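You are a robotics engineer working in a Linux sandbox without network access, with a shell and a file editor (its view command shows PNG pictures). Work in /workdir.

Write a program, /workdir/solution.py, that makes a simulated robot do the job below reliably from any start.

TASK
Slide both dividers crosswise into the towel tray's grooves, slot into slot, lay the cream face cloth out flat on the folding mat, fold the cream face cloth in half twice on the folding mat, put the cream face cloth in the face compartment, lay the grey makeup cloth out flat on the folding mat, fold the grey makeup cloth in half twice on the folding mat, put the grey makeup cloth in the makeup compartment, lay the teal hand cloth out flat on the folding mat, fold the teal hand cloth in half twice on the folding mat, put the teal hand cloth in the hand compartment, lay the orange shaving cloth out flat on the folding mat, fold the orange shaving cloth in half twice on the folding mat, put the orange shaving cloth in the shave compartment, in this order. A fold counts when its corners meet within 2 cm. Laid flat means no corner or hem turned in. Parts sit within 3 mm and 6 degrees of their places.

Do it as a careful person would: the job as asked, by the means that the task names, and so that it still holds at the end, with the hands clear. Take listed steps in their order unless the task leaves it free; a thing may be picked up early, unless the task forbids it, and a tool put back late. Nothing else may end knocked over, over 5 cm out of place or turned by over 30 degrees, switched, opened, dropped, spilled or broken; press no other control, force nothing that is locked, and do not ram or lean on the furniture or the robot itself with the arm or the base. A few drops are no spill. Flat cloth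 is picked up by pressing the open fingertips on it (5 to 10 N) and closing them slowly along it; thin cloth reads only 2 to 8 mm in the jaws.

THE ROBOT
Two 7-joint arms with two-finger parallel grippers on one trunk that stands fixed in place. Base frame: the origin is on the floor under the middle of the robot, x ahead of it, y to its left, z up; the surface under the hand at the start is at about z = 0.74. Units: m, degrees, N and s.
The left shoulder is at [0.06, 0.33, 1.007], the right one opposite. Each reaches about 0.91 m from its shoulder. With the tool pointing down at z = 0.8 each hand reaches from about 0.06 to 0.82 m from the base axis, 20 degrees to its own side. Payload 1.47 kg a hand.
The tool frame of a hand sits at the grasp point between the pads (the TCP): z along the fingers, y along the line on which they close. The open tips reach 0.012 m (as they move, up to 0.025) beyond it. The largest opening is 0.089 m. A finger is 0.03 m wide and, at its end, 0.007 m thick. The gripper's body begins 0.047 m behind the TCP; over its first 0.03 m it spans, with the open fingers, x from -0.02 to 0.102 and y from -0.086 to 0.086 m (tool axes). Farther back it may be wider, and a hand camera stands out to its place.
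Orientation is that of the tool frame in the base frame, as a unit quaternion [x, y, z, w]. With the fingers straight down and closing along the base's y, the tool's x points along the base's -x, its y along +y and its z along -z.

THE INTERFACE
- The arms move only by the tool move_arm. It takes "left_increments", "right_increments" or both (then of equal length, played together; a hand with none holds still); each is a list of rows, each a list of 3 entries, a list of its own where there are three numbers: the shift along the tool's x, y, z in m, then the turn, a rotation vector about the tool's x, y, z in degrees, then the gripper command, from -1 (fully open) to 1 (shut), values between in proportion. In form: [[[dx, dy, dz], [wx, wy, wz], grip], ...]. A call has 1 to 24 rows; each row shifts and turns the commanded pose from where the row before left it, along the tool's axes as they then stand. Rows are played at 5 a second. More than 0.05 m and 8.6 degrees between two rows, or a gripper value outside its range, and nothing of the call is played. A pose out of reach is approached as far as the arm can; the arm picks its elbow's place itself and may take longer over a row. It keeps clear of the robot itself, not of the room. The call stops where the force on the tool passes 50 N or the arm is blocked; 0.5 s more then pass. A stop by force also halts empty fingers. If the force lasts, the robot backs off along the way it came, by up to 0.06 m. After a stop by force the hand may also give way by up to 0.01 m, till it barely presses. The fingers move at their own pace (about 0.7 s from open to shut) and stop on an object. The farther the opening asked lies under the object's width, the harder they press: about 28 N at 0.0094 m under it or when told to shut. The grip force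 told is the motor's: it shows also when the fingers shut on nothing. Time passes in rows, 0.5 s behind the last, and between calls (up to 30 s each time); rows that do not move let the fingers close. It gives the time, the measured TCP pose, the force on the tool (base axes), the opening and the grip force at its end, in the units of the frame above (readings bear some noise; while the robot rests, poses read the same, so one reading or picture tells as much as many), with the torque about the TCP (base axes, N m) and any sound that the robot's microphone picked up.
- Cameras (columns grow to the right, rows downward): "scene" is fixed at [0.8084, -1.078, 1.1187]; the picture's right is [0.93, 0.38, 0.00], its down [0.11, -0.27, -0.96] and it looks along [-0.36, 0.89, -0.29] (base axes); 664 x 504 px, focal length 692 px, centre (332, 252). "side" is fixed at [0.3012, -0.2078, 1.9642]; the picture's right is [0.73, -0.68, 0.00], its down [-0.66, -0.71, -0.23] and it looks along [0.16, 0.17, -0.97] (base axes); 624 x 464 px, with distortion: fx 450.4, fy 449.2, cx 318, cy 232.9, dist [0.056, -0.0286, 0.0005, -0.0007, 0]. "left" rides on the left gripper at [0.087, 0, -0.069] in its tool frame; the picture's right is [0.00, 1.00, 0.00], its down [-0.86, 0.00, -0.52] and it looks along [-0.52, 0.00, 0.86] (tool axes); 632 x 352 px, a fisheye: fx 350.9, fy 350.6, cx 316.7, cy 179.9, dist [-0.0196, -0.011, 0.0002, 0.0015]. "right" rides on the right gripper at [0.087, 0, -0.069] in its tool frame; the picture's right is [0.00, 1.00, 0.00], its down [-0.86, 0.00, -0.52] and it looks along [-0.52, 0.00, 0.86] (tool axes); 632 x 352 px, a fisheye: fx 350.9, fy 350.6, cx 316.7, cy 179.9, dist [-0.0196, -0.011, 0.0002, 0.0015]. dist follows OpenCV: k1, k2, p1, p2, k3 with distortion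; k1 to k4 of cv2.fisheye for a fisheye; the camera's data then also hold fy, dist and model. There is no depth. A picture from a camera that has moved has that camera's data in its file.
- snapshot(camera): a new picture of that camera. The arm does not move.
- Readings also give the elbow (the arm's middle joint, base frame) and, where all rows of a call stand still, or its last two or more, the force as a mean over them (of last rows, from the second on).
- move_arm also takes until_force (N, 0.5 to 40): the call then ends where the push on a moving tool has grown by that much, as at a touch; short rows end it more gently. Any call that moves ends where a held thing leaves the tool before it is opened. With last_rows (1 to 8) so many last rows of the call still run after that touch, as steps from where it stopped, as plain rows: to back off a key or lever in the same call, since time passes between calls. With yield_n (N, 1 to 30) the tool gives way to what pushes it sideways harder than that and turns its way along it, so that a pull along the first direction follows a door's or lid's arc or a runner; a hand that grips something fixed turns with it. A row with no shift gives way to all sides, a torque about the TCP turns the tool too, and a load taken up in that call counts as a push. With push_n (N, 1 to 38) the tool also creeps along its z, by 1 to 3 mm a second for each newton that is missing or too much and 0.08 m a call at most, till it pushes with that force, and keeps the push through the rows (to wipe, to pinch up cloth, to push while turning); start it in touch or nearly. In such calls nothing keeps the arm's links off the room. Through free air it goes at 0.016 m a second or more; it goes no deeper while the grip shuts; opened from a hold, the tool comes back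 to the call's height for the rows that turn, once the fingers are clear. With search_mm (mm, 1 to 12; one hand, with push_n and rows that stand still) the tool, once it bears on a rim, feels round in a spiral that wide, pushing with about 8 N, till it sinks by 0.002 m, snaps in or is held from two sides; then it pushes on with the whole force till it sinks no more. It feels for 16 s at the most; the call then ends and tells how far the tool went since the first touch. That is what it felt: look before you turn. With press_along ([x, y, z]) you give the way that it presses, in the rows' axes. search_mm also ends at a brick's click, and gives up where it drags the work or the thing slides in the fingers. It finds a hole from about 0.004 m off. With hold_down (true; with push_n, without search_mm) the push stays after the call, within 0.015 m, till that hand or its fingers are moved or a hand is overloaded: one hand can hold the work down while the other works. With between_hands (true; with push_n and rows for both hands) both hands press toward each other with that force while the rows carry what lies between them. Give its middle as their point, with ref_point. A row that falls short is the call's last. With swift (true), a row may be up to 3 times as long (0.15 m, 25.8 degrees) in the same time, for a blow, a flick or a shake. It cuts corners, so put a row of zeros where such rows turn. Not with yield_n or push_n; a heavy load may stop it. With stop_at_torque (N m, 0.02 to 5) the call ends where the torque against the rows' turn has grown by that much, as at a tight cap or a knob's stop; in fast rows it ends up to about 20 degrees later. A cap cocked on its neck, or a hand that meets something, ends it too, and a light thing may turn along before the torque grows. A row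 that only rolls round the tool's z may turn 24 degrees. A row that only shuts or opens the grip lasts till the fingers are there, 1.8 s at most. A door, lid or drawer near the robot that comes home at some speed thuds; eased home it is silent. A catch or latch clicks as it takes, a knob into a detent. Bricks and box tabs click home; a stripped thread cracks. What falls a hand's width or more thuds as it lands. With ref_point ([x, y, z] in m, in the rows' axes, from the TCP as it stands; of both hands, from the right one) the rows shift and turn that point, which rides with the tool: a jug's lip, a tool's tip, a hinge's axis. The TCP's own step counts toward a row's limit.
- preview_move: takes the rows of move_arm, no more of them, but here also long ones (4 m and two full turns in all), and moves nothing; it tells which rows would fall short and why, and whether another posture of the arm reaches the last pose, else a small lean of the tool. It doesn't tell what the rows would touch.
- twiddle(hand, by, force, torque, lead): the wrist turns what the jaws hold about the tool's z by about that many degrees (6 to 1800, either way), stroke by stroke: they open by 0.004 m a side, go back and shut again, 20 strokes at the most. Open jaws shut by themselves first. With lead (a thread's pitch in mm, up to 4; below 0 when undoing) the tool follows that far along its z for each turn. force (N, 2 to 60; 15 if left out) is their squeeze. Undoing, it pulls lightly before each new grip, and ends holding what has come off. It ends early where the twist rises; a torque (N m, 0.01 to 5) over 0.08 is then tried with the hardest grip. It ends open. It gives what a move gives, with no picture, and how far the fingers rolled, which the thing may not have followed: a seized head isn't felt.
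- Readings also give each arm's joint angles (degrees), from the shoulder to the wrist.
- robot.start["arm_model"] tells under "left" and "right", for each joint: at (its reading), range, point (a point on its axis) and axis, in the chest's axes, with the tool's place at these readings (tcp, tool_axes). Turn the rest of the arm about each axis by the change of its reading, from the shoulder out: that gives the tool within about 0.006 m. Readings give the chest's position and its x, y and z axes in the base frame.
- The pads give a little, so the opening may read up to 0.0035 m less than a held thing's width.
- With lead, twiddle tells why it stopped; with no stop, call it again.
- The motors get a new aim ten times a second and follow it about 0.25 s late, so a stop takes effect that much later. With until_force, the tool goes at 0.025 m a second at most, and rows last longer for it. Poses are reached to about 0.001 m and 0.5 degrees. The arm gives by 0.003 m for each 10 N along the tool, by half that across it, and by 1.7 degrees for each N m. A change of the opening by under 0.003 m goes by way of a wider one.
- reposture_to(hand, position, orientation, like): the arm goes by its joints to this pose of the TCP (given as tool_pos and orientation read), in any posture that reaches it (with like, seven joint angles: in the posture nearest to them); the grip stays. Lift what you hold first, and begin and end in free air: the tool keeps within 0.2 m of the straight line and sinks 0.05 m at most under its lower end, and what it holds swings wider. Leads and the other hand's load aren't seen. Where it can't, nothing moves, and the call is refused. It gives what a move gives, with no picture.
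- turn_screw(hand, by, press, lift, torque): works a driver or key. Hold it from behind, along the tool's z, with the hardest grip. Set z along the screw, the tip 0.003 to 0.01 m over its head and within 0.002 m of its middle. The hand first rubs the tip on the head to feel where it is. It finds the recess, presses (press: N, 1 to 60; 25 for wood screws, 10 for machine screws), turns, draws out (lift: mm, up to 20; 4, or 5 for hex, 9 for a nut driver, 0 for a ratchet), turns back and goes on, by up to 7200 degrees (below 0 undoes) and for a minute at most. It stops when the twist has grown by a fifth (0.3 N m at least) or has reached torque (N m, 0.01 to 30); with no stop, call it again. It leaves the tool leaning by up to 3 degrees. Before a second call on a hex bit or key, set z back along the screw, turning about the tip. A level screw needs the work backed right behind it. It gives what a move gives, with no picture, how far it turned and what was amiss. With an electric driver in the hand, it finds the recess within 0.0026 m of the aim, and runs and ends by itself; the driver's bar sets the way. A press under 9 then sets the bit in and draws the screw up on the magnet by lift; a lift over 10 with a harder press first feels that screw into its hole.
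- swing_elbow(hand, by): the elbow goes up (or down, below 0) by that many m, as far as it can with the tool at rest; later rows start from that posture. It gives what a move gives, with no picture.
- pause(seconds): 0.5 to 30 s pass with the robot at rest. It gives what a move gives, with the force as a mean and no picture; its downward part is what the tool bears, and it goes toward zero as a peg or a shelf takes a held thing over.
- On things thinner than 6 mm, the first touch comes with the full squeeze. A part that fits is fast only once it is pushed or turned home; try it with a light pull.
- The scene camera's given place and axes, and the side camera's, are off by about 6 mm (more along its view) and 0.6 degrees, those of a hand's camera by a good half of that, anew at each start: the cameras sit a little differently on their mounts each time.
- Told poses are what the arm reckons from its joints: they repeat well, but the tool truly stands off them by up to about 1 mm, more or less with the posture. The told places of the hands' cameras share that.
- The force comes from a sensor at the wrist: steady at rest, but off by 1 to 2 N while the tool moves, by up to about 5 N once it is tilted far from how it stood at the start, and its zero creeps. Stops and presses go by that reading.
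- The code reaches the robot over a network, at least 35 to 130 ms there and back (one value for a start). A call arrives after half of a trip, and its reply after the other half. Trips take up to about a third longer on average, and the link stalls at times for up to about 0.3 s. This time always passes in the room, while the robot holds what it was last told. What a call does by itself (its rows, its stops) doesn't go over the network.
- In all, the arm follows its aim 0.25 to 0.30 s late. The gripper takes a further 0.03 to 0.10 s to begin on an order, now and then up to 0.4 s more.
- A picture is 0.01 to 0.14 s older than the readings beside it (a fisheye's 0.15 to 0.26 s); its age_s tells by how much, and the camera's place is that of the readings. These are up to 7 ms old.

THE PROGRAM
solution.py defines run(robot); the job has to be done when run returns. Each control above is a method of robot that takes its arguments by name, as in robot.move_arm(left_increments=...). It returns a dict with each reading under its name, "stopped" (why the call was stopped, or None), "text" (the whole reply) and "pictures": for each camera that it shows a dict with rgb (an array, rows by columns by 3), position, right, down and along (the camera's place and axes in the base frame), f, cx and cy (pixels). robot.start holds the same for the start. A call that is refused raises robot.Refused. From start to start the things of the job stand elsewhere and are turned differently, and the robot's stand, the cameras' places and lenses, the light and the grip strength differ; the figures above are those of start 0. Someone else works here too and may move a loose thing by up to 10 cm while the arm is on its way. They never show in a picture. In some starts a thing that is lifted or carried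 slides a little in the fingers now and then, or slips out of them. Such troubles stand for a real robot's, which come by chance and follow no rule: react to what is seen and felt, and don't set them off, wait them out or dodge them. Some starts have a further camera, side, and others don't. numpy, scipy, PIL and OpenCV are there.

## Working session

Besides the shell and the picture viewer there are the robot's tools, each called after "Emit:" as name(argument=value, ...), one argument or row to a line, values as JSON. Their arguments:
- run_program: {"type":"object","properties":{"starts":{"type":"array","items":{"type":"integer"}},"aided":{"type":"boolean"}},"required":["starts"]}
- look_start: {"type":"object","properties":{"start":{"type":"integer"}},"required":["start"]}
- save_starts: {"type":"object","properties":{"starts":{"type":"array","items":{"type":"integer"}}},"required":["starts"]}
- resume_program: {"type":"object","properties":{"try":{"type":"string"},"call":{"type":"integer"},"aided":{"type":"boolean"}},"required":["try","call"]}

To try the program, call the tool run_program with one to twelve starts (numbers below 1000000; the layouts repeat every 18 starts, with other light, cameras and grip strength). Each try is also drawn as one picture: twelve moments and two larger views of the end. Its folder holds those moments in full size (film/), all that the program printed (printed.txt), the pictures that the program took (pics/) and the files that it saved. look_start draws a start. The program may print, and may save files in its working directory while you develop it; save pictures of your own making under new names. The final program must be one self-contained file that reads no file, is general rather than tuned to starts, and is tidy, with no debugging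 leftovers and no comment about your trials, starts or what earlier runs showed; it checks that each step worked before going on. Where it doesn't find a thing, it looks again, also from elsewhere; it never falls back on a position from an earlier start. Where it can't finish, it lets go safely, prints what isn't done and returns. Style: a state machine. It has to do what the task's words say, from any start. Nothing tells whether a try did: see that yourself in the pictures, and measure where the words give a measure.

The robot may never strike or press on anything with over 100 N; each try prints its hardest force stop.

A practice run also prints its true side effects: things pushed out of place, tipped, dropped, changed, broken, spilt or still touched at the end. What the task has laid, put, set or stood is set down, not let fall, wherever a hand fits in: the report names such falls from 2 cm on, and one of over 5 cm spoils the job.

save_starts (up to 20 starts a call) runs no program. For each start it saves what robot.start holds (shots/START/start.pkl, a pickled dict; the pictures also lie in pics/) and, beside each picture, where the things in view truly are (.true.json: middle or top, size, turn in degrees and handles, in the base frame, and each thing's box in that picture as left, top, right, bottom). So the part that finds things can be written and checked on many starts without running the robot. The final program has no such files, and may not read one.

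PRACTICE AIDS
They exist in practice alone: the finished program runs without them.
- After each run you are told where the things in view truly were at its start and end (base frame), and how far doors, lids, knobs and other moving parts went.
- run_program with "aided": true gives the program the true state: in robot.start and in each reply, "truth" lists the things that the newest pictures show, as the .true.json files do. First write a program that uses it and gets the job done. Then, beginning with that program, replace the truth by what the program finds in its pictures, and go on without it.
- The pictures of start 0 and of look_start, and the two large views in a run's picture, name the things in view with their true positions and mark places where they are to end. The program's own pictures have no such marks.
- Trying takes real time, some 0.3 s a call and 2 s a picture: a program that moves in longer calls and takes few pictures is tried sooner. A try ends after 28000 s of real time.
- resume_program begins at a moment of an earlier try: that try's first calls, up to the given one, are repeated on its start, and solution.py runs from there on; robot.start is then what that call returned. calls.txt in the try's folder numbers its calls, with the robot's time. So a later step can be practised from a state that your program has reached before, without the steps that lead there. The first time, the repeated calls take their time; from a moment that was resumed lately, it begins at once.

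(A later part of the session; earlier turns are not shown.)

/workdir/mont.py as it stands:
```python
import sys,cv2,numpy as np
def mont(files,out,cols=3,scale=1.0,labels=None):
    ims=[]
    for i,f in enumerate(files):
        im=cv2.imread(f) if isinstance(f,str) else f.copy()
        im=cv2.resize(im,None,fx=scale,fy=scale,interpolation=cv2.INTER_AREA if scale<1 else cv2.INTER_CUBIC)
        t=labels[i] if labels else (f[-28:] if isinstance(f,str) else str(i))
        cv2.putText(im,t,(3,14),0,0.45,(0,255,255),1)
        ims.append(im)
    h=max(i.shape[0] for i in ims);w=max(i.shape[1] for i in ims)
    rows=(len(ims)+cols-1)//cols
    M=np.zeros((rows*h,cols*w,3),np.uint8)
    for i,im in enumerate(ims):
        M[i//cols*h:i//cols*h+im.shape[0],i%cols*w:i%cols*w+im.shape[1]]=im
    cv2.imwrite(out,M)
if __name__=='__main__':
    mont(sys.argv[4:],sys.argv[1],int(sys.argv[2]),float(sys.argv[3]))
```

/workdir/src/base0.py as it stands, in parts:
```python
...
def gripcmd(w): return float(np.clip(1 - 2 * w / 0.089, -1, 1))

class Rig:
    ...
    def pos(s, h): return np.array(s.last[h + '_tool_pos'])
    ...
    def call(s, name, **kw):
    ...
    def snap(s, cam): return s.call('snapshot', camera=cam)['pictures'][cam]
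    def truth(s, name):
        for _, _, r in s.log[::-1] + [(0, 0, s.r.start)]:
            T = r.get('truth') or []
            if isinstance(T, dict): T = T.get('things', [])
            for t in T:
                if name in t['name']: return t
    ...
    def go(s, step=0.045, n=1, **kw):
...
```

Emit:
run_program(
  starts=[0],
  aided=true,
)

```text
start 0: the program ran to its end; ended at 11 s after 12 calls; force stops 0; side effects: none; picture: runs/002_start0/film.png
truly, at the start (base frame, m): short tray divider middle [0.695, -0.37, 0.766], turned -90.0 degrees; long tray divider middle [0.735, -0.37, 0.766], turned -90.0 degrees; cream face cloth middle [0.365, 0.347, 0.758], its own corners [[0.293, 0.293, 0.743], [0.389, 0.271, 0.744], [0.455, 0.288, 0.743], [0.33, 0.472, 0.748]], 40% lying open; folding mat top [0.415, 0.05, 0.743], turned -90.0 degrees; face compartment top [0.389, -0.255, 0.745], turned -90.0 degrees; grey makeup cloth middle [0.69, 0.414, 0.76], its own corners [[0.758, 0.331, 0.743], [0.731, 0.436, 0.743], [0.71, 0.511, 0.746], [0.582, 0.347, 0.749]], 35% lying open; makeup compartment top [0.389, -0.426, 0.745], turned -90.0 degrees; teal hand cloth middle [0.663, 0.178, 0.758], its own corners [[0.659, 0.261, 0.747], [0.713, 0.177, 0.743], [0.532, 0.115, 0.747], [0.755, 0.107, 0.745]], 39% lying open; hand compartment top [0.57, -0.255, 0.745], turned -90.0 degrees; orange shaving cloth middle [0.646, -0.061, 0.759], its own corners [[0.585, 0.019, 0.743], [0.601, -0.076, 0.743], [0.6, -0.151, 0.745], [0.772, -0.018, 0.749]], 39% lying open; shave compartment top [0.57, -0.426, 0.745], turned -90.0 degrees; bamboo towel tray middle [0.48, -0.34, 0.76], turned -90.0 degrees
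truly, at the end (base frame, m): short tray divider middle [0.695, -0.37, 0.766], turned -90.0 degrees; long tray divider middle [0.735, -0.37, 0.766], turned -90.0 degrees; cream face cloth middle [0.365, 0.347, 0.758], its own corners [[0.293, 0.293, 0.743], [0.389, 0.271, 0.744], [0.455, 0.288, 0.743], [0.33, 0.472, 0.748]], 40% lying open; folding mat top [0.415, 0.05, 0.743], turned -90.0 degrees; face compartment top [0.389, -0.255, 0.745], turned -90.0 degrees; grey makeup cloth middle [0.69, 0.414, 0.76], its own corners [[0.758, 0.331, 0.743], [0.731, 0.436, 0.743], [0.71, 0.511, 0.746], [0.582, 0.347, 0.749]], 35% lying open; makeup compartment top [0.389, -0.426, 0.745], turned -90.0 degrees; teal hand cloth middle [0.663, 0.178, 0.758], its own corners [[0.659, 0.261, 0.747], [0.713, 0.177, 0.743], [0.532, 0.115, 0.747], [0.755, 0.107, 0.745]], 39% lying open; hand compartment top [0.57, -0.255, 0.745], turned -90.0 degrees; orange shaving cloth middle [0.646, -0.061, 0.759], its own corners [[0.585, 0.019, 0.743], [0.601, -0.076, 0.743], [0.6, -0.151, 0.745], [0.772, -0.018, 0.749]], 39% lying open; shave compartment top [0.57, -0.426, 0.745], turned -90.0 degrees; bamboo towel tray middle [0.48, -0.34, 0.76], turned -90.0 degrees
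/workdir/runs/002_start0 2 <class 'list'>
#1 move_arm t=2.9 wall=2.4 stop=None pics=[] left [0.3296, 0.3298, 1.0005] F[0.2, -0.1, -0.1] w0.0887 g0.1 right [0.4996, -0.3723, 1.0001] F[1.3, 0.2, -0.4] w0.0887 g0.2
time: 2.9
left_tool_pos: [0.3296, 0.3298, 1.0005]
left_orientation: [0.001, 0.964, 0.002, -0.267]
left_force: [0.2, -0.1, -0.1]
left_ft_torque: [0.03, 0.0, -0.01]
left_grip_width: 0.0887
left_finger_force: 0.1
left_joint angles: [32.1, -15.3, -28.8, 124.6, -4.4, 99.8, -173.5]
left_elbow: [0.0459, 0.369, 1.302]
right_tool_pos: [0.4996, -0.3723, 1.0001]
right_orientation: [-0.001, 0.964, 0.001, -0.266]
right_force: [1.3, 0.2, -0.4]
right_ft_torque: [-0.01, 0.2, 0.03]
right_grip_width: 0.0887
right_finger_force: 0.2
right_joint angles: [-1.4, 20.6, -3.5, 84.2, -1.3, 106.1, 174.8]
right_elbow: [0.2119, -0.3371, 1.2629]
left joints allow a turn about the tool's z of: [0.0, -360.0]
right joints allow a turn about the tool's z of: [0.0, -360.0]
chest position: [-0.0, -0.0, 1.0069]
chest axes: [[1.0, 0.0, 0.0], [0.0, 1.0, 0.0], [0.0, 0.0, 1.0]]
#2 snapshot t=None wall=1.0 stop=None pics=['right']
taken ['stopped', 'text', 'taken', 'truth', 'pictures']
#3 snapshot t=None wall=1.1 stop=None pics=['left']
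#4 move_arm t=5.5 wall=1.6 stop=None pics=[] left [0.3597, 0.3496, 0.8791] F[0.2, 0.0, 0.2] w0.0887 g0.1 right [0.6606, -0.3679, 0.8806] F[0.1, 0.0, -0.1] w0.0887 g0.2
#5 snapshot t=None wall=1.3 stop=None pics=['right']
#6 snapshot t=None wall=0.9 stop=None pics=['left']
#7 move_arm t=8.7 wall=2.8 stop=None pics=[] left [0.5833, 0.3063, 0.9407] F[0.3, 0.2, 0.0] w0.0887 g0.0 right [0.6723, -0.3693, 0.8782] F[0.5, 0.0, -0.6] w0.0887 g0.0
#8 snapshot t=None wall=1.0 stop=None pics=['right']
#9 snapshot t=None wall=1.0 stop=None pics=['left']
#10 move_arm t=10.6 wall=1.3 stop=None pics=[] left [0.5996, 0.1769, 0.9448] F[0.5, 0.3, 0.1] w0.0887 g0.1 right [0.6507, -0.3503, 0.8405] F[0.5, 0.0, -0.2] w0.0887 g0.0
#11 snapshot t=None wall=1.2 stop=None pics=['right']
#12 snapshot t=None wall=1.0 stop=None pics=['left']
wall total 16.590214252471924
```

```bash
cd /workdir; ls runs/002_start0 runs/002_start0/*/; cat runs/002_start0/calls.txt | cut -c1-200; python3 - <<'E'
import pickle
L=pickle.load(open('runs/002_start0/log.pkl','rb'))
for i in (7,10): print(L[i][2]['text']); print(list(L[i][2]))
E
python3 mont.py v/a.png 2 1.5 runs/002_start0/pics/0*[1-9]_*.png
```

```text
runs/002_start0:
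calls.txt
film
film.png
log.pkl
pics
printed.txt
solution.py

runs/002_start0/film/:
00_0s.png
01_0s.png
02_5s.png
03_5s.png
04_5s.png
05_5s.png
06_11s.png
07_11s.png
08_11s.png
09_11s.png
10_11s.png
11_11s.png

runs/002_start0/pics/:
000_left.json
000_left.png
000_right.json
000_right.png
000_scene.json
000_scene.png
000_side.json
000_side.png
002_right.json
002_right.png
003_left.json
003_left.png
006_right.json
006_right.png
007_left.json
007_left.png
009_right.json
009_right.png
010_left.json
010_left.png
013_right.json
013_right.png
014_left.json
014_left.png
1 2.9 s move_arm
2 2.9 s snapshot
3 3.0 s snapshot
4 5.5 s move_arm
5 5.5 s snapshot
6 5.6 s snapshot
7 8.7 s move_arm
8 8.8 s snapshot
9 8.9 s snapshot
10 10.6 s move_arm
11 10.7 s snapshot
12 10.8 s snapshot
time: 8.7
left_tool_pos: [0.5833, 0.3063, 0.9407]
left_orientation: [-0.001, 0.963, 0.0, -0.269]
left_force: [0.3, 0.2, 0.0]
left_ft_torque: [-0.02, 0.03, 0.02]
left_grip_width: 0.0887
left_finger_force: 0.0
left_joint angles: [149.9, -62.1, -106.4, 57.4, -43.9, 120.6, -151.9]
left_elbow: [0.315, 0.42, 1.1311]
right_tool_pos: [0.6723, -0.3693, 0.8782]
right_orientation: [0.0, 0.981, 0.0, -0.192]
right_force: [0.5, 0.0, -0.6]
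right_ft_torque: [0.01, 0.1, 0.01]
right_grip_width: 0.0887
right_finger_force: 0.0
right_joint angles: [-2.3, 66.5, -3.6, 26.5, 1.8, 109.1, 175.9]
right_elbow: [0.349, -0.345, 1.076]
right hand out of reach, approached as far as the arm can: row 6 (row 6: joint 7 at its end (1 is at the shoulder); short by 0.005 m and 5.0 degrees)
left joints allow a turn about the tool's z of: [30.0, -350.0]
right joints allow a turn about the tool's z of: [0.0, -360.0]
chest position: [-0.0, -0.0, 1.0069]
chest axes: [[1.0, -0.0001, 0.0], [0.0001, 1.0, 0.0], [0.0, 0.0, 1.0]]
['stopped', 'text', 'time', 'left_tool_pos', 'left_orientation', 'left_force', 'left_ft_torque', 'left_grip_width', 'left_finger_force', 'left_joint angles', 'left_elbow', 'right_tool_pos', 'right_orientation', 'right_force', 'right_ft_torque', 'right_grip_width', 'right_finger_force', 'right_joint angles', 'right_elbow', 'right hand out of reach, approached as far as the arm can', "left joints allow a turn about the tool's z of", "right joints allow a turn about the tool's z of", 'chest position', 'chest axes', 'truth', 'pictures']
time: 10.6
left_tool_pos: [0.5996, 0.1769, 0.9448]
left_orientation: [-0.001, 0.964, 0.001, -0.265]
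left_force: [0.5, 0.3, 0.1]
left_ft_torque: [-0.03, 0.05, 0.03]
left_grip_width: 0.0887
left_finger_force: 0.1
left_joint angles: [175.6, -70.6, -100.1, 30.5, -54.7, 128.5, -146.3]
left_elbow: [0.3419, 0.2999, 1.0959]
left hand out of reach, approached as far as the arm can: row 4 (row 4: joint 1 at its end (1 is at the shoulder); short by 0.042 m and 0.0 degrees)
right_tool_pos: [0.6507, -0.3503, 0.8405]
right_orientation: [0.001, 0.998, -0.002, -0.064]
right_force: [0.5, 0.0, -0.2]
right_ft_torque: [0.01, 0.07, 0.0]
right_grip_width: 0.0887
right_finger_force: 0.0
right_joint angles: [11.5, 37.6, -17.5, 85.7, 11.0, 65.7, 171.6]
right_elbow: [0.2768, -0.3021, 1.2089]
left joints allow a turn about the tool's z of: [30.0, -320.0]
right joints allow a turn about the tool's z of: [10.0, -360.0]
chest position: [-0.0, -0.0, 1.0069]
chest axes: [[1.0, -0.0001, 0.0], [0.0001, 1.0, 0.0], [0.0, 0.0, 1.0]]
['stopped', 'text', 'time', 'left_tool_pos', 'left_orientation', 'left_force', 'left_ft_torque', 'left_grip_width', 'left_finger_force', 'left_joint angles', 'left_elbow', 'left hand out of reach, approached as far as the arm can', 'right_tool_pos', 'right_orientation', 'right_force', 'right_ft_torque', 'right_grip_width', 'right_finger_force', 'right_joint angles', 'right_elbow', "left joints allow a turn about the tool's z of", "right joints allow a turn about the tool's z of", 'chest position', 'chest axes', 'truth', 'pictures']
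```

View /workdir/v/a.png

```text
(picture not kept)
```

```bash
cd /workdir; cat > src/kin.py <<'E'
def frame(az=0.0, lean=0.0, side=0.0):
    """Tool pointing down, its camera side toward azimuth az; lean tips the fingers toward the camera side (31: camera looks straight down)."""
    return (Rot.from_euler('z', az, degrees=True) * Rot.from_euler('x', 180, degrees=True)
            * Rot.from_euler('y', lean, degrees=True) * Rot.from_euler('x', side, degrees=True))
def aim(z, x):
    z = np.array(z, float); z /= np.linalg.norm(z)
    x = np.array(x, float); x = x - z * (x @ z); x /= np.linalg.norm(x)
    return Rot.from_matrix(np.column_stack([x, np.cross(z, x), z]))
class Arm:
    def __init__(s, start, hand):
        m = start['arm_model'][hand]
        C = np.array(start['chest axes']).T; c = np.array(start['chest position'])
        s.at = np.array(m['at']); s.lim = np.array(m['range'])
        s.pt = np.array(m['point']) @ C.T + c
        s.ax = np.array(m['axis']) @ C.T; s.ax /= np.linalg.norm(s.ax, axis=1)[:, None]
        s.tcp = C @ m['tcp'] + c
        s.R0 = Rot.from_matrix(C @ np.array(m['tool_axes']).T).as_matrix()
    def fk(s, q):
        R = np.eye(3); t = np.zeros(3); P = []; A = []
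        turns = Rot.from_rotvec(s.ax * np.radians(q - s.at)[:, None]).as_matrix()
        for p, a, T in zip(s.pt, s.ax, turns):
            P.append(R @ p + t); A.append(R @ a)
            t = t + R @ (p - T @ p); R = R @ T
        return R @ s.tcp + t, R @ s.R0, np.array(P), np.array(A)
    def ik(s, p, R, q=None, it=60):
        R = R.as_matrix(); p = np.array(p, float)
        w = p - 0.25 * R[:, 2] - s.pt[0]
        rest = np.array([np.degrees(np.arctan2(w[1], w[0])) * s.ax[0, 2], 10, 0, 100, 0, 70, 0])
        q = rest.copy() if q is None else np.array(q, float)
        for i in range(it):
            t, Q, P, A = s.fk(q)
            e = np.r_[p - t, 0.3 * Rot.from_matrix(R @ Q.T).as_rotvec()]
            J = np.vstack([np.cross(A, t - P).T, 0.3 * A.T])
            Ji = J.T @ np.linalg.inv(J @ J.T + 1e-4 * np.eye(6))
            dq = np.degrees(Ji @ e)
            if i < it - 15: dq += (np.eye(7) - Ji @ J) @ ((rest - q) * [0.1, 0.02, 0.2, 0.02, 0.05, 0.05, 0.02])
            q = np.clip(q + dq * min(1, 15 / (np.abs(dq).max() + 1e-9)), s.lim[:, 0] + 5, s.lim[:, 1] - 5)
        return q, np.linalg.norm(e)
def repost(g, h, p, R):
    q, e = g.arm[h].ik(p, R)
    print('ik', h, q.round(), round(e, 4))
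    r = g.call('reposture_to', hand=h, position=list(map(float, p)), orientation=R.as_quat().tolist(), like=q.tolist())
    print('  got', r[h + '_joint angles'], r[h + '_tool_pos'])
E
cat > src/p2.py <<'E'
def pinch(g,h,xy,R,w=0.04,f=7,z0=0.775):
    g.go(**{h:([xy[0],xy[1],0.83],R,gripcmd(w))})
    g.go(**{h:([xy[0],xy[1],z0],R)})
    g.snap(h)
    g.go(**{h:([xy[0],xy[1],0.745],R)},step=0.004,until_force=4)
    g.snap(h)
    rows=[[[0,0,0],[0,0,0],gripcmd(x)] for x in np.linspace(w,0,9)]+[[[0,0,0],[0,0,0],1]]*2
    r=g.call('move_arm',**{h+'_increments':rows},push_n=f); g.grip[h]=1
    print(r['text'].split('elbow')[-1])
    g.snap(h)
def main(g):
    g.arm={h:Arm(g.r.start,h) for h in ('left','right')}
    repost(g,'left',[0.42,0.33,1.0],frame(0))
    repost(g,'right',[0.42,-0.33,1.0],frame(0))
    t=g.truth('cream'); c=np.array(t['own_corners'][3]); m=np.array(t['centre'])
    d=(m-c)[:2]; d/=np.linalg.norm(d)
    az=np.degrees(np.arctan2(d[1],d[0]))
    pinch(g,'left',c[:2]+0.028*d,frame(az),w=0.035)
    p=g.pos('left')
    g.go(left=(p+[0,0,0.15],),step=0.02)
    g.snap('left')
    g.go(left=([0.42,0.1,1.17],frame(0)),step=0.025)
    g.snap('left'); g.snap('scene'); print(g.truth('cream'))
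    repost(g,'right',[0.42,-0.2,0.95],aim([0,1,0],[0,0,1]))
    g.snap('right'); print(g.truth('cream'))
    g.go(right=([0.42,-0.2,1.0],aim([0.3,1,0],[1,0,0])))
    g.snap('right'); print(g.last['text'])
    g.go(left=(None,frame(-90)))
    g.snap('right'); print(g.truth('cream'))
    g.go(right=([0.42,-0.3,1.0],frame(90,31)))
    g.go(left=([0.42,-0.08,1.1],frame(-90)))
    g.go(left=([0.42,0.22,0.79],),step=0.02)
    g.go(right=([0.42,-0.05,1.0],frame(90,31)))
    g.snap('right'); g.snap('left'); print(g.truth('cream'))
E
cat src/base0.py src/kin.py src/p2.py > solution.py
```

```text
(no output)
```

Emit:
run_program(
  starts=[0],
  aided=true,
)

```text
start 0: the program ran to its end; ended at 53 s after 26 calls; force stops 0; side effects: spa face is still touched; picture: runs/003_start0/film.png
truly, at the start (base frame, m): short tray divider middle [0.695, -0.37, 0.766], turned -90.0 degrees; long tray divider middle [0.735, -0.37, 0.766], turned -90.0 degrees; cream face cloth middle [0.365, 0.347, 0.758], its own corners [[0.293, 0.293, 0.743], [0.389, 0.271, 0.744], [0.455, 0.288, 0.743], [0.33, 0.472, 0.748]], 40% lying open; folding mat top [0.415, 0.05, 0.743], turned -90.0 degrees; face compartment top [0.389, -0.255, 0.745], turned -90.0 degrees; grey makeup cloth middle [0.69, 0.414, 0.76], its own corners [[0.758, 0.331, 0.743], [0.731, 0.436, 0.743], [0.71, 0.511, 0.746], [0.582, 0.347, 0.749]], 35% lying open; makeup compartment top [0.389, -0.426, 0.745], turned -90.0 degrees; teal hand cloth middle [0.663, 0.178, 0.758], its own corners [[0.659, 0.261, 0.747], [0.713, 0.177, 0.743], [0.532, 0.115, 0.747], [0.755, 0.107, 0.745]], 39% lying open; hand compartment top [0.57, -0.255, 0.745], turned -90.0 degrees; orange shaving cloth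 middle [0.646, -0.061, 0.759], its own corners [[0.585, 0.019, 0.743], [0.601, -0.076, 0.743], [0.6, -0.151, 0.745], [0.772, -0.018, 0.749]], 39% lying open; shave compartment top [0.57, -0.426, 0.745], turned -90.0 degrees; bamboo towel tray middle [0.48, -0.34, 0.76], turned -90.0 degrees
truly, at the end (base frame, m): short tray divider middle [0.695, -0.37, 0.766], turned -90.0 degrees; long tray divider middle [0.735, -0.37, 0.766], turned -90.0 degrees; cream face cloth middle [0.42, 0.061, 0.756], its own corners [[0.405, 0.066, 0.745], [0.441, -0.105, 0.755], [0.401, 0.019, 0.746], [0.408, 0.231, 0.746]], 52% lying open; folding mat top [0.415, 0.05, 0.743], turned -90.0 degrees; face compartment top [0.389, -0.255, 0.745], turned -90.0 degrees; grey makeup cloth middle [0.69, 0.414, 0.76], its own corners [[0.758, 0.331, 0.743], [0.731, 0.436, 0.743], [0.71, 0.511, 0.746], [0.582, 0.347, 0.749]], 35% lying open; makeup compartment top [0.389, -0.426, 0.745], turned -90.0 degrees; teal hand cloth middle [0.663, 0.178, 0.758], its own corners [[0.659, 0.261, 0.747], [0.713, 0.177, 0.743], [0.532, 0.115, 0.747], [0.755, 0.107, 0.745]], 39% lying open; hand compartment top [0.57, -0.255, 0.745], turned -90.0 degrees; orange shaving cloth middle [0.646, -0.061, 0.759], its own corners [[0.585, 0.019, 0.743], [0.601, -0.076, 0.743], [0.6, -0.151, 0.745], [0.772, -0.018, 0.749]], 39% lying open; shave compartment top [0.57, -0.426, 0.745], turned -90.0 degrees; bamboo towel tray middle [0.48, -0.34, 0.76], turned -90.0 degrees
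6, 0.924], [0.38, 0.101, 0.949], [0.431, 0.011, 0.931]], 'top_z': 1.149, 'own_corners': [[0.38, 0.101, 0.949], [0.495, 0.09, 0.835], [0.41, 0.082, 0.924], [0.397, 0.094, 1.142]], 'lies_open': 0.18}
#17 move_arm t=35.3 wall=10.5 stop=None pics=[] right [0.4195, -0.2001, 0.9996] F[-1.0, 2.9, 0.5] w0.0887 g0.1
#18 snapshot t=None wall=1.9 stop=None pics=['right']
time: 35.3
left_tool_pos: [0.4193, 0.0995, 1.1681]
left_orientation: [1.0, -0.001, -0.002, -0.002]
left_force: [0.0, 0.3, -0.5]
left_ft_torque: [-0.05, 0.01, -0.04]
left_grip_width: 0.0029
left_finger_force: 27.5
left_joint angles: [6.0, -7.2, 24.0, 90.8, 2.9, 96.1, 30.0]
left_elbow: [0.068, 0.3079, 1.3039]
right_tool_pos: [0.4195, -0.2001, 0.9996]
right_orientation: [-0.7, 0.103, -0.101, 0.7]
right_force: [-1.0, 2.9, 0.5]
right_ft_torque: [-0.09, 0.0, -0.27]
right_grip_width: 0.0887
right_finger_force: 0.1
right_joint angles: [-20.9, -8.1, 0.1, 154.3, 86.5, 92.3, -56.1]
right_elbow: [0.07, -0.334, 1.304]
right joints allow a turn about the tool's z of: [230.0, -110.0]
chest position: [-0.0, -0.0, 1.0069]
chest axes: [[1.0, 0.0, 0.0], [0.0, 1.0, 0.0], [0.0, 0.0, 1.0]]
#19 move_arm t=38.5 wall=11.9 stop=None pics=[] left [0.4199, 0.0998, 1.1677] F[0.3, 0.0, -0.4] w0.0029 g27.8
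#20 snapshot t=None wall=1.4 stop=None pics=['right']
{'name': 'cream face cloth', 'centre': [0.42, 0.074, 0.997], 'corners': [[0.499, 0.093, 0.926], [0.414, 0.136, 0.947], [0.333, 0.073, 0.931], [0.478, 0.038, 0.885]], 'top_z': 1.149, 'own_corners': [[0.414, 0.136, 0.947], [0.422, 0.024, 0.836], [0.403, 0.104, 0.926], [0.422, 0.122, 1.132]], 'lies_open': 0.18}
#21 move_arm t=42.2 wall=13.0 stop=None pics=[] right [0.4196, -0.2997, 0.9997] F[-0.2, 0.6, 0.6] w0.0887 g0.0
#22 move_arm t=44.6 wall=9.4 stop=None pics=[] left [0.4203, -0.0795, 1.1015] F[0.1, 0.0, -0.5] w0.0029 g27.4
#23 move_arm t=50.5 wall=22.2 stop=None pics=[] left [0.418, 0.2205, 0.79] F[0.2, -0.3, 0.0] w0.0029 g28.4
#24 move_arm t=53.2 wall=8.7 stop=None pics=[] right [0.4209, -0.0509, 1.0] F[-0.4, 0.1, 0.5] w0.0887 g0.1
#25 snapshot t=None wall=1.5 stop=None pics=['right']
#26 snapshot t=None wall=1.3 stop=None pics=['left']
{'name': 'cream face cloth', 'centre': [0.42, 0.061, 0.756], 'corners': [[0.506, -0.028, 0.751], [0.408, 0.231, 0.746], [0.399, 0.223, 0.75], [0.441, -0.105, 0.755]], 'top_z': 0.775, 'own_corners': [[0.405, 0.066, 0.745], [0.441, -0.105, 0.755], [0.401, 0.019, 0.746], [0.408, 0.231, 0.746]], 'lies_open': 0.52}
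wall total 176.73235368728638
```

```bash
cd /workdir; head -32 runs/003_start0/printed.txt | cut -c1-220; python3 mont.py v/a.png 3 0.8 $(ls runs/003_start0/pics/*.png | grep -v 000_ | grep -v scene)
```

```text
ik left [ -0. -22.  -0. 134.  -0.  69.  -0.] 0.0
#1 reposture_to t=3.9 wall=4.3 stop=None pics=[]
  got [0.7, -22.7, -0.5, 133.8, -0.3, 68.6, 0.3] [0.4201, 0.33, 1.0]
ik right [  0. -22.   0. 134.   0.  69.  -0.] 0.0
#2 reposture_to t=7.4 wall=3.6 stop=None pics=[]
  got [-1.9, -22.5, 1.7, 133.6, 0.7, 68.9, -0.6] [0.4201, -0.3301, 0.9999]
#3 move_arm t=10.0 wall=3.5 stop=None pics=[] left [0.3362, 0.4443, 0.8297] F[0.2, 0.2, 0.0] w0.0348 g0.0
#4 move_arm t=11.1 wall=1.5 stop=None pics=[] left [0.3371, 0.4455, 0.7753] F[0.2, 0.3, -0.1] w0.0348 g0.0
#5 snapshot t=None wall=1.5 stop=None pics=['left']
#6 move_arm t=12.6 wall=3.4 stop=stopped in row 4 (left hand): the force on the tool changed by as much as was asked; the commanded pose now lies on the row's line, as far along as the tool got pics=[] left [0.3385, 0.44
#7 snapshot t=None wall=1.6 stop=None pics=['left']
#8 move_arm t=21.5 wall=32.0 stop=None pics=[] left [0.3391, 0.4463, 0.7691] F[-0.3, 0.2, 6.5] w0.0061 g6.1
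: [-0.0039, -0.326, 1.2982]
left joints allow a turn about the tool's z of: [120.0, -270.0]
chest position: [-0.0001, -0.0001, 1.0069]
chest axes: [[1.0, 0.0, 0.0001], [0.0, 1.0, 0.0001], [-0.0001, -0.0001, 1.0]]
#9 snapshot t=None wall=1.6 stop=None pics=['left']
#10 move_arm t=23.8 wall=8.3 stop=None pics=[] left [0.3385, 0.4451, 0.9171] F[0.1, 0.0, 0.0] w0.0052 g3.1
#11 snapshot t=None wall=1.4 stop=None pics=['left']
#12 move_arm t=28.2 wall=15.2 stop=None pics=[] left [0.419, 0.0997, 1.1684] F[0.0, -0.2, -0.2] w0.0029 g28.7
#13 snapshot t=None wall=2.2 stop=None pics=['left']
#14 snapshot t=None wall=1.0 stop=None pics=['scene']
{'name': 'cream face cloth', 'centre': [0.443, 0.098, 0.997], 'corners': [[0.491, 0.128, 0.859], [0.441, 0.179, 0.921], [0.379, 0.108, 0.951], [0.428, 0.019, 0.928]], 'top_z': 1.149, 'own_corners': [[0.379, 0.108, 0.951]
ik right [ -22.   12.    2.  139.   72.   99. -153.] 0.0
#15 reposture_to t=32.2 wall=12.2 stop=None pics=[]
  got [-21.3, 12.3, 1.5, 139.2, 72.5, 98.9, -153.1] [0.4201, -0.2, 0.9501]
#16 snapshot t=None wall=1.5 stop=None pics=['right']
{'name': 'cream face cloth', 'centre': [0.444, 0.096, 0.997], 'corners': [[0.49, 0.132, 0.92], [0.434, 0.176, 0.924], [0.38, 0.101, 0.949], [0.431, 0.011, 0.931]], 'top_z': 1.149, 'own_corners': [[0.38, 0.101, 0.949], [0
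#17 move_arm t=35.3 wall=10.5 stop=None pics=[] right [0.4195, -0.2001, 0.9996] F[-1.0, 2.9, 0.5] w0.0887 g0.1
#18 snapshot t=None wall=1.9 stop=None pics=['right']
time: 35.3
left_tool_pos: [0.4193, 0.0995, 1.1681]
```

View /workdir/v/a.png

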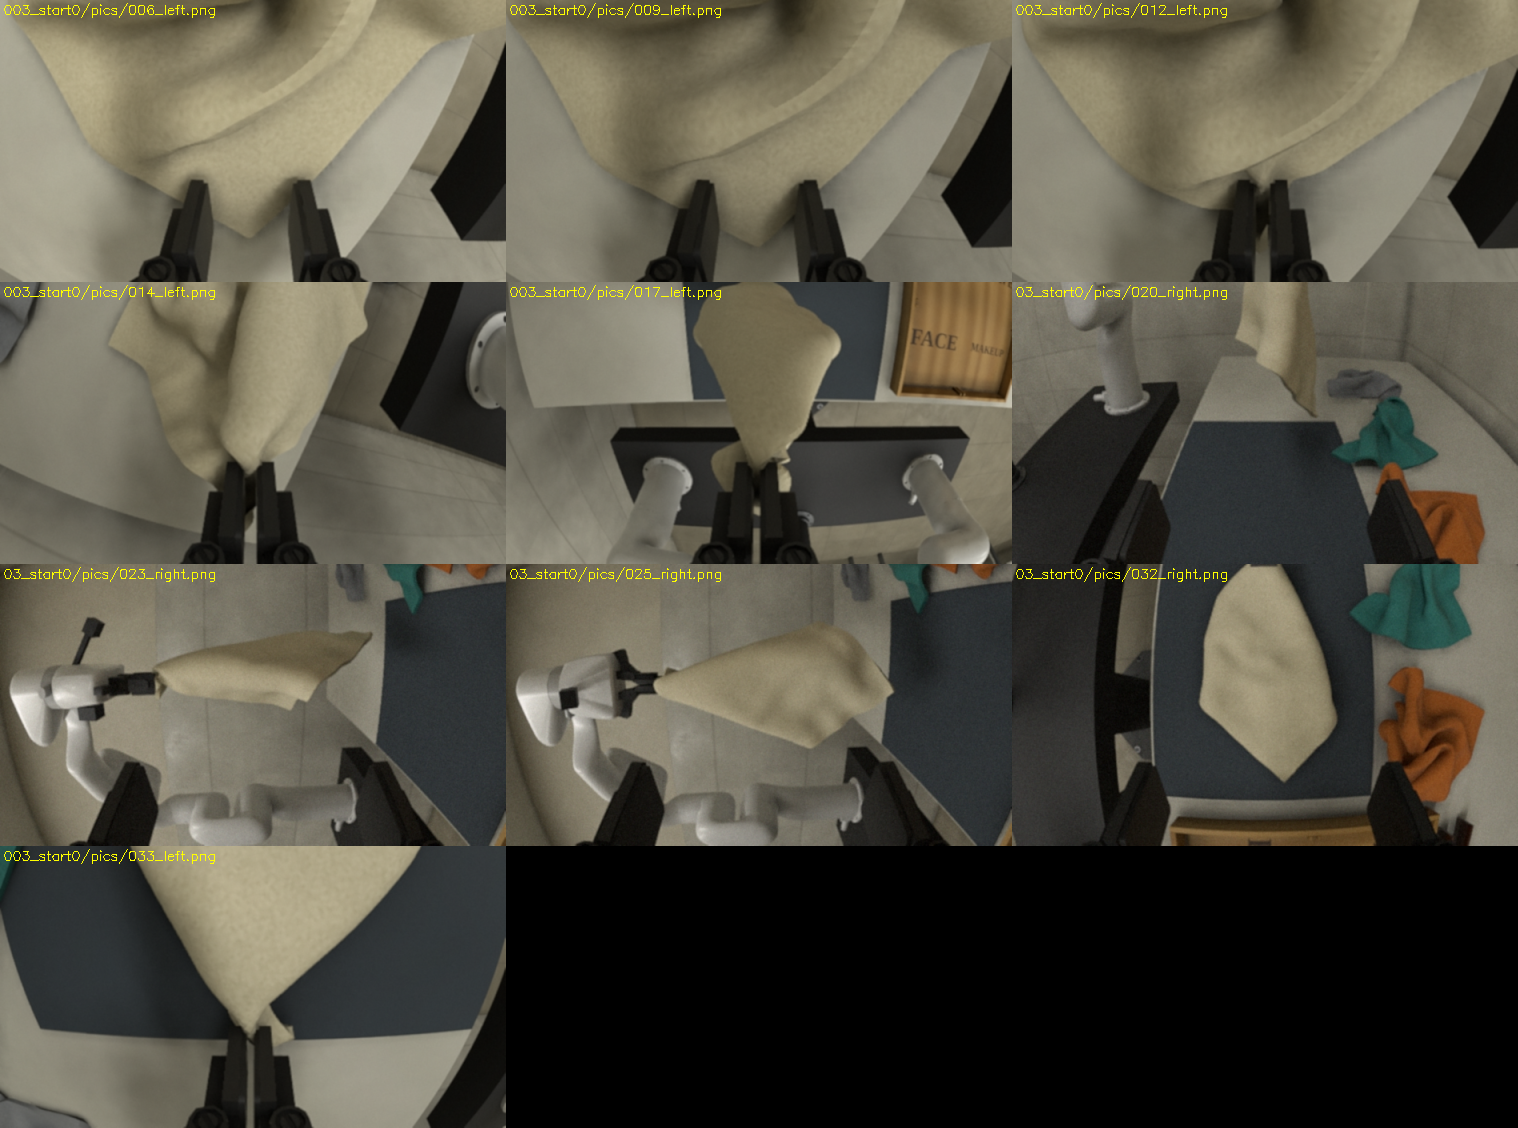

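Emit:
run_program(
  starts=[0,5,2,11],
  aided=true,
)

```text
start 0: the program ran to its end; ended at 80 s after 46 calls; force stops 0; side effects: none; picture: runs/004_start0/film.png
truly, at the start (base frame, m): short tray divider middle [0.695, -0.37, 0.766], turned -90.0 degrees; long tray divider middle [0.735, -0.37, 0.766], turned -90.0 degrees; cream face cloth middle [0.365, 0.347, 0.758], its own corners [[0.293, 0.293, 0.743], [0.389, 0.271, 0.744], [0.455, 0.288, 0.743], [0.33, 0.472, 0.748]], 40% lying open; folding mat top [0.415, 0.05, 0.743], turned -90.0 degrees; face compartment top [0.389, -0.255, 0.745], turned -90.0 degrees; grey makeup cloth middle [0.69, 0.414, 0.76], its own corners [[0.758, 0.331, 0.743], [0.731, 0.436, 0.743], [0.71, 0.511, 0.746], [0.582, 0.347, 0.749]], 35% lying open; makeup compartment top [0.389, -0.426, 0.745], turned -90.0 degrees; teal hand cloth middle [0.663, 0.178, 0.758], its own corners [[0.659, 0.261, 0.747], [0.713, 0.177, 0.743], [0.532, 0.115, 0.747], [0.755, 0.107, 0.745]], 39% lying open; hand compartment top [0.57, -0.255, 0.745], turned -90.0 degrees; orange shaving cloth middle [0.646, -0.061, 0.759], its own corners [[0.585, 0.019, 0.743], [0.601, -0.076, 0.743], [0.6, -0.151, 0.745], [0.772, -0.018, 0.749]], 39% lying open; shave compartment top [0.57, -0.426, 0.745], turned -90.0 degrees; bamboo towel tray middle [0.48, -0.34, 0.76], turned -90.0 degrees
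truly, at the end (base frame, m): short tray divider middle [0.695, -0.37, 0.766], turned -90.0 degrees; long tray divider middle [0.735, -0.37, 0.766], turned -90.0 degrees; cream face cloth middle [0.488, -0.01, 0.758], its own corners [[0.561, -0.071, 0.746], [0.534, -0.08, 0.747], [0.459, 0.062, 0.773], [0.531, 0.021, 0.786]], 27% lying open; folding mat top [0.415, 0.05, 0.743], turned -90.0 degrees; face compartment top [0.389, -0.255, 0.745], turned -90.0 degrees; grey makeup cloth middle [0.69, 0.414, 0.76], its own corners [[0.758, 0.331, 0.743], [0.731, 0.436, 0.743], [0.71, 0.511, 0.746], [0.582, 0.347, 0.749]], 35% lying open; makeup compartment top [0.389, -0.426, 0.745], turned -90.0 degrees; teal hand cloth middle [0.663, 0.178, 0.758], its own corners [[0.659, 0.261, 0.747], [0.713, 0.177, 0.743], [0.532, 0.115, 0.747], [0.755, 0.107, 0.745]], 39% lying open; hand compartment top [0.57, -0.255, 0.745], turned -90.0 degrees; orange shaving cloth middle [0.646, -0.061, 0.759], its own corners [[0.585, 0.019, 0.743], [0.601, -0.076, 0.743], [0.6, -0.151, 0.745], [0.772, -0.018, 0.749]], 39% lying open; shave compartment top [0.57, -0.426, 0.745], turned -90.0 degrees; bamboo towel tray middle [0.48, -0.34, 0.76], turned -90.0 degrees
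wall 286 began 14:33:20

start 5: the program ran to its end; ended at 84 s after 46 calls; force stops 1, the hardest at 60 N; side effects: none; picture: runs/004_start5/film.png
truly, at the start (base frame, m): short tray divider middle [0.695, -0.37, 0.766], turned -90.0 degrees; long tray divider middle [0.735, -0.37, 0.766], turned -90.0 degrees; cream face cloth middle [0.388, 0.357, 0.761], its own corners [[0.304, 0.298, 0.748], [0.405, 0.318, 0.743], [0.485, 0.331, 0.745], [0.327, 0.467, 0.749]], 35% lying open; folding mat top [0.415, 0.05, 0.743], turned -90.0 degrees; face compartment top [0.389, -0.255, 0.745], turned -90.0 degrees; grey makeup cloth middle [0.701, 0.392, 0.759], its own corners [[0.749, 0.306, 0.744], [0.752, 0.401, 0.743], [0.768, 0.47, 0.744], [0.569, 0.381, 0.748]], 39% lying open; makeup compartment top [0.389, -0.426, 0.745], turned -90.0 degrees; teal hand cloth middle [0.672, 0.163, 0.758], its own corners [[0.676, 0.252, 0.749], [0.727, 0.16, 0.743], [0.54, 0.115, 0.746], [0.752, 0.082, 0.745]], 37% lying open; hand compartment top [0.57, -0.255, 0.745], turned -90.0 degrees; orange shaving cloth middle [0.646, -0.061, 0.759], its own corners [[0.585, 0.019, 0.743], [0.601, -0.076, 0.743], [0.6, -0.151, 0.745], [0.772, -0.018, 0.749]], 39% lying open; shave compartment top [0.57, -0.426, 0.745], turned -90.0 degrees; bamboo towel tray middle [0.48, -0.34, 0.76], turned -90.0 degrees
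truly, at the end (base frame, m): short tray divider middle [0.695, -0.37, 0.766], turned -90.0 degrees; long tray divider middle [0.735, -0.37, 0.766], turned -90.0 degrees; cream face cloth middle [0.374, 0.128, 0.754], its own corners [[0.367, 0.033, 0.75], [0.331, 0.208, 0.751], [0.545, 0.161, 0.757], [0.304, 0.243, 0.75]], 49% lying open; folding mat top [0.415, 0.05, 0.743], turned -90.0 degrees; face compartment top [0.39, -0.255, 0.745], turned -90.0 degrees; grey makeup cloth middle [0.701, 0.392, 0.759], its own corners [[0.749, 0.306, 0.744], [0.752, 0.401, 0.743], [0.768, 0.47, 0.744], [0.569, 0.381, 0.748]], 39% lying open; makeup compartment top [0.389, -0.426, 0.745], turned -90.0 degrees; teal hand cloth middle [0.672, 0.163, 0.758], its own corners [[0.676, 0.252, 0.749], [0.727, 0.16, 0.743], [0.541, 0.114, 0.746], [0.752, 0.082, 0.745]], 37% lying open; hand compartment top [0.571, -0.255, 0.745], turned -90.0 degrees; orange shaving cloth middle [0.646, -0.061, 0.759], its own corners [[0.585, 0.019, 0.743], [0.601, -0.076, 0.743], [0.6, -0.151, 0.745], [0.772, -0.018, 0.749]], 39% lying open; shave compartment top [0.57, -0.426, 0.745], turned -90.0 degrees; bamboo towel tray middle [0.48, -0.34, 0.76], turned -90.0 degrees
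wall 280 began 14:33:17

start 2: the program ran to its end; ended at 75 s after 46 calls; force stops 1, the hardest at 59 N; side effects: none; picture: runs/004_start2/film.png
truly, at the start (base frame, m): short tray divider middle [0.695, -0.37, 0.766], turned -90.0 degrees; long tray divider middle [0.735, -0.37, 0.766], turned -90.0 degrees; cream face cloth middle [0.392, 0.36, 0.76], its own corners [[0.319, 0.306, 0.743], [0.413, 0.287, 0.744], [0.477, 0.304, 0.743], [0.361, 0.485, 0.749]], 37% lying open; folding mat top [0.415, 0.05, 0.743], turned -90.0 degrees; face compartment top [0.389, -0.255, 0.745], turned -90.0 degrees; grey makeup cloth middle [0.704, 0.432, 0.759], its own corners [[0.776, 0.376, 0.743], [0.737, 0.461, 0.743], [0.7, 0.536, 0.745], [0.609, 0.341, 0.749]], 38% lying open; makeup compartment top [0.389, -0.426, 0.745], turned -90.0 degrees; teal hand cloth middle [0.688, 0.158, 0.76], its own corners [[0.692, 0.243, 0.765], [0.751, 0.165, 0.743], [0.553, 0.125, 0.748], [0.762, 0.065, 0.746]], 38% lying open; hand compartment top [0.57, -0.255, 0.745], turned -90.0 degrees; orange shaving cloth middle [0.646, -0.061, 0.759], its own corners [[0.585, 0.019, 0.743], [0.601, -0.076, 0.743], [0.6, -0.151, 0.745], [0.772, -0.018, 0.749]], 39% lying open; shave compartment top [0.57, -0.426, 0.745], turned -90.0 degrees; bamboo towel tray middle [0.48, -0.34, 0.76], turned -90.0 degrees
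truly, at the end (base frame, m): short tray divider middle [0.695, -0.37, 0.766], turned -90.0 degrees; long tray divider middle [0.735, -0.37, 0.766], turned -90.0 degrees; cream face cloth middle [0.421, 0.077, 0.763], its own corners [[0.489, 0.137, 0.758], [0.358, 0.105, 0.783], [0.384, 0.116, 0.746], [0.416, 0.101, 0.745]], 26% lying open; folding mat top [0.415, 0.05, 0.743], turned -90.0 degrees; face compartment top [0.389, -0.255, 0.745], turned -90.0 degrees; grey makeup cloth middle [0.704, 0.432, 0.759], its own corners [[0.776, 0.376, 0.743], [0.737, 0.461, 0.743], [0.7, 0.536, 0.745], [0.609, 0.341, 0.749]], 38% lying open; makeup compartment top [0.389, -0.426, 0.745], turned -90.0 degrees; teal hand cloth middle [0.688, 0.158, 0.76], its own corners [[0.692, 0.243, 0.765], [0.751, 0.165, 0.743], [0.553, 0.125, 0.748], [0.762, 0.065, 0.746]], 38% lying open; hand compartment top [0.57, -0.255, 0.745], turned -90.0 degrees; orange shaving cloth middle [0.646, -0.061, 0.759], its own corners [[0.585, 0.019, 0.743], [0.601, -0.076, 0.743], [0.6, -0.151, 0.745], [0.772, -0.018, 0.749]], 39% lying open; shave compartment top [0.57, -0.426, 0.745], turned -90.0 degrees; bamboo towel tray middle [0.48, -0.34, 0.76], turned -90.0 degrees
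wall 265 began 14:33:19

start 11: the program ran to its end; ended at 77 s after 46 calls; force stops 4, the hardest at 83 N; side effects: none; picture: runs/004_start11/film.png
truly, at the start (base frame, m): short tray divider middle [0.645, -0.27, 0.766], turned -90.0 degrees; long tray divider middle [0.685, -0.27, 0.766], turned -90.0 degrees; cream face cloth middle [0.336, 0.432, 0.759], its own corners [[0.27, 0.365, 0.743], [0.356, 0.397, 0.742], [0.433, 0.41, 0.745], [0.274, 0.548, 0.75]], 36% lying open; folding mat top [0.365, 0.15, 0.743], turned -90.0 degrees; face compartment top [0.34, -0.155, 0.745], turned -90.0 degrees; grey makeup cloth middle [0.648, 0.498, 0.76], its own corners [[0.701, 0.423, 0.743], [0.687, 0.515, 0.743], [0.69, 0.585, 0.748], [0.531, 0.451, 0.749]], 37% lying open; makeup compartment top [0.34, -0.325, 0.745], turned -90.0 degrees; teal hand cloth middle [0.633, 0.289, 0.762], its own corners [[0.635, 0.364, 0.746], [0.694, 0.279, 0.743], [0.502, 0.245, 0.749], [0.71, 0.31, 0.77]], 25% lying open; hand compartment top [0.521, -0.155, 0.745], turned -90.0 degrees; orange shaving cloth middle [0.596, 0.04, 0.759], its own corners [[0.535, 0.119, 0.743], [0.551, 0.024, 0.743], [0.55, -0.051, 0.745], [0.722, 0.082, 0.749]], 39% lying open; shave compartment top [0.521, -0.325, 0.745], turned -90.0 degrees; bamboo towel tray middle [0.43, -0.24, 0.76], turned -90.0 degrees
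truly, at the end (base frame, m): short tray divider middle [0.645, -0.27, 0.766], turned -90.0 degrees; long tray divider middle [0.685, -0.27, 0.766], turned -90.0 degrees; cream face cloth middle [0.419, 0.194, 0.762], its own corners [[0.393, 0.185, 0.747], [0.437, 0.098, 0.745], [0.438, 0.131, 0.746], [0.493, 0.261, 0.774]], 28% lying open; folding mat top [0.365, 0.15, 0.743], turned -90.0 degrees; face compartment top [0.34, -0.155, 0.745], turned -90.0 degrees; grey makeup cloth middle [0.648, 0.498, 0.76], its own corners [[0.701, 0.423, 0.743], [0.687, 0.515, 0.743], [0.69, 0.585, 0.748], [0.531, 0.451, 0.749]], 37% lying open; makeup compartment top [0.34, -0.325, 0.745], turned -90.0 degrees; teal hand cloth middle [0.633, 0.289, 0.762], its own corners [[0.635, 0.364, 0.746], [0.694, 0.279, 0.743], [0.501, 0.238, 0.75], [0.71, 0.31, 0.77]], 25% lying open; hand compartment top [0.521, -0.155, 0.745], turned -90.0 degrees; orange shaving cloth middle [0.596, 0.04, 0.759], its own corners [[0.535, 0.119, 0.743], [0.551, 0.024, 0.743], [0.55, -0.051, 0.745], [0.722, 0.082, 0.749]], 39% lying open; shave compartment top [0.521, -0.325, 0.745], turned -90.0 degrees; bamboo towel tray middle [0.43, -0.24, 0.76], turned -90.0 degrees
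wall 289 began 14:33:18
```

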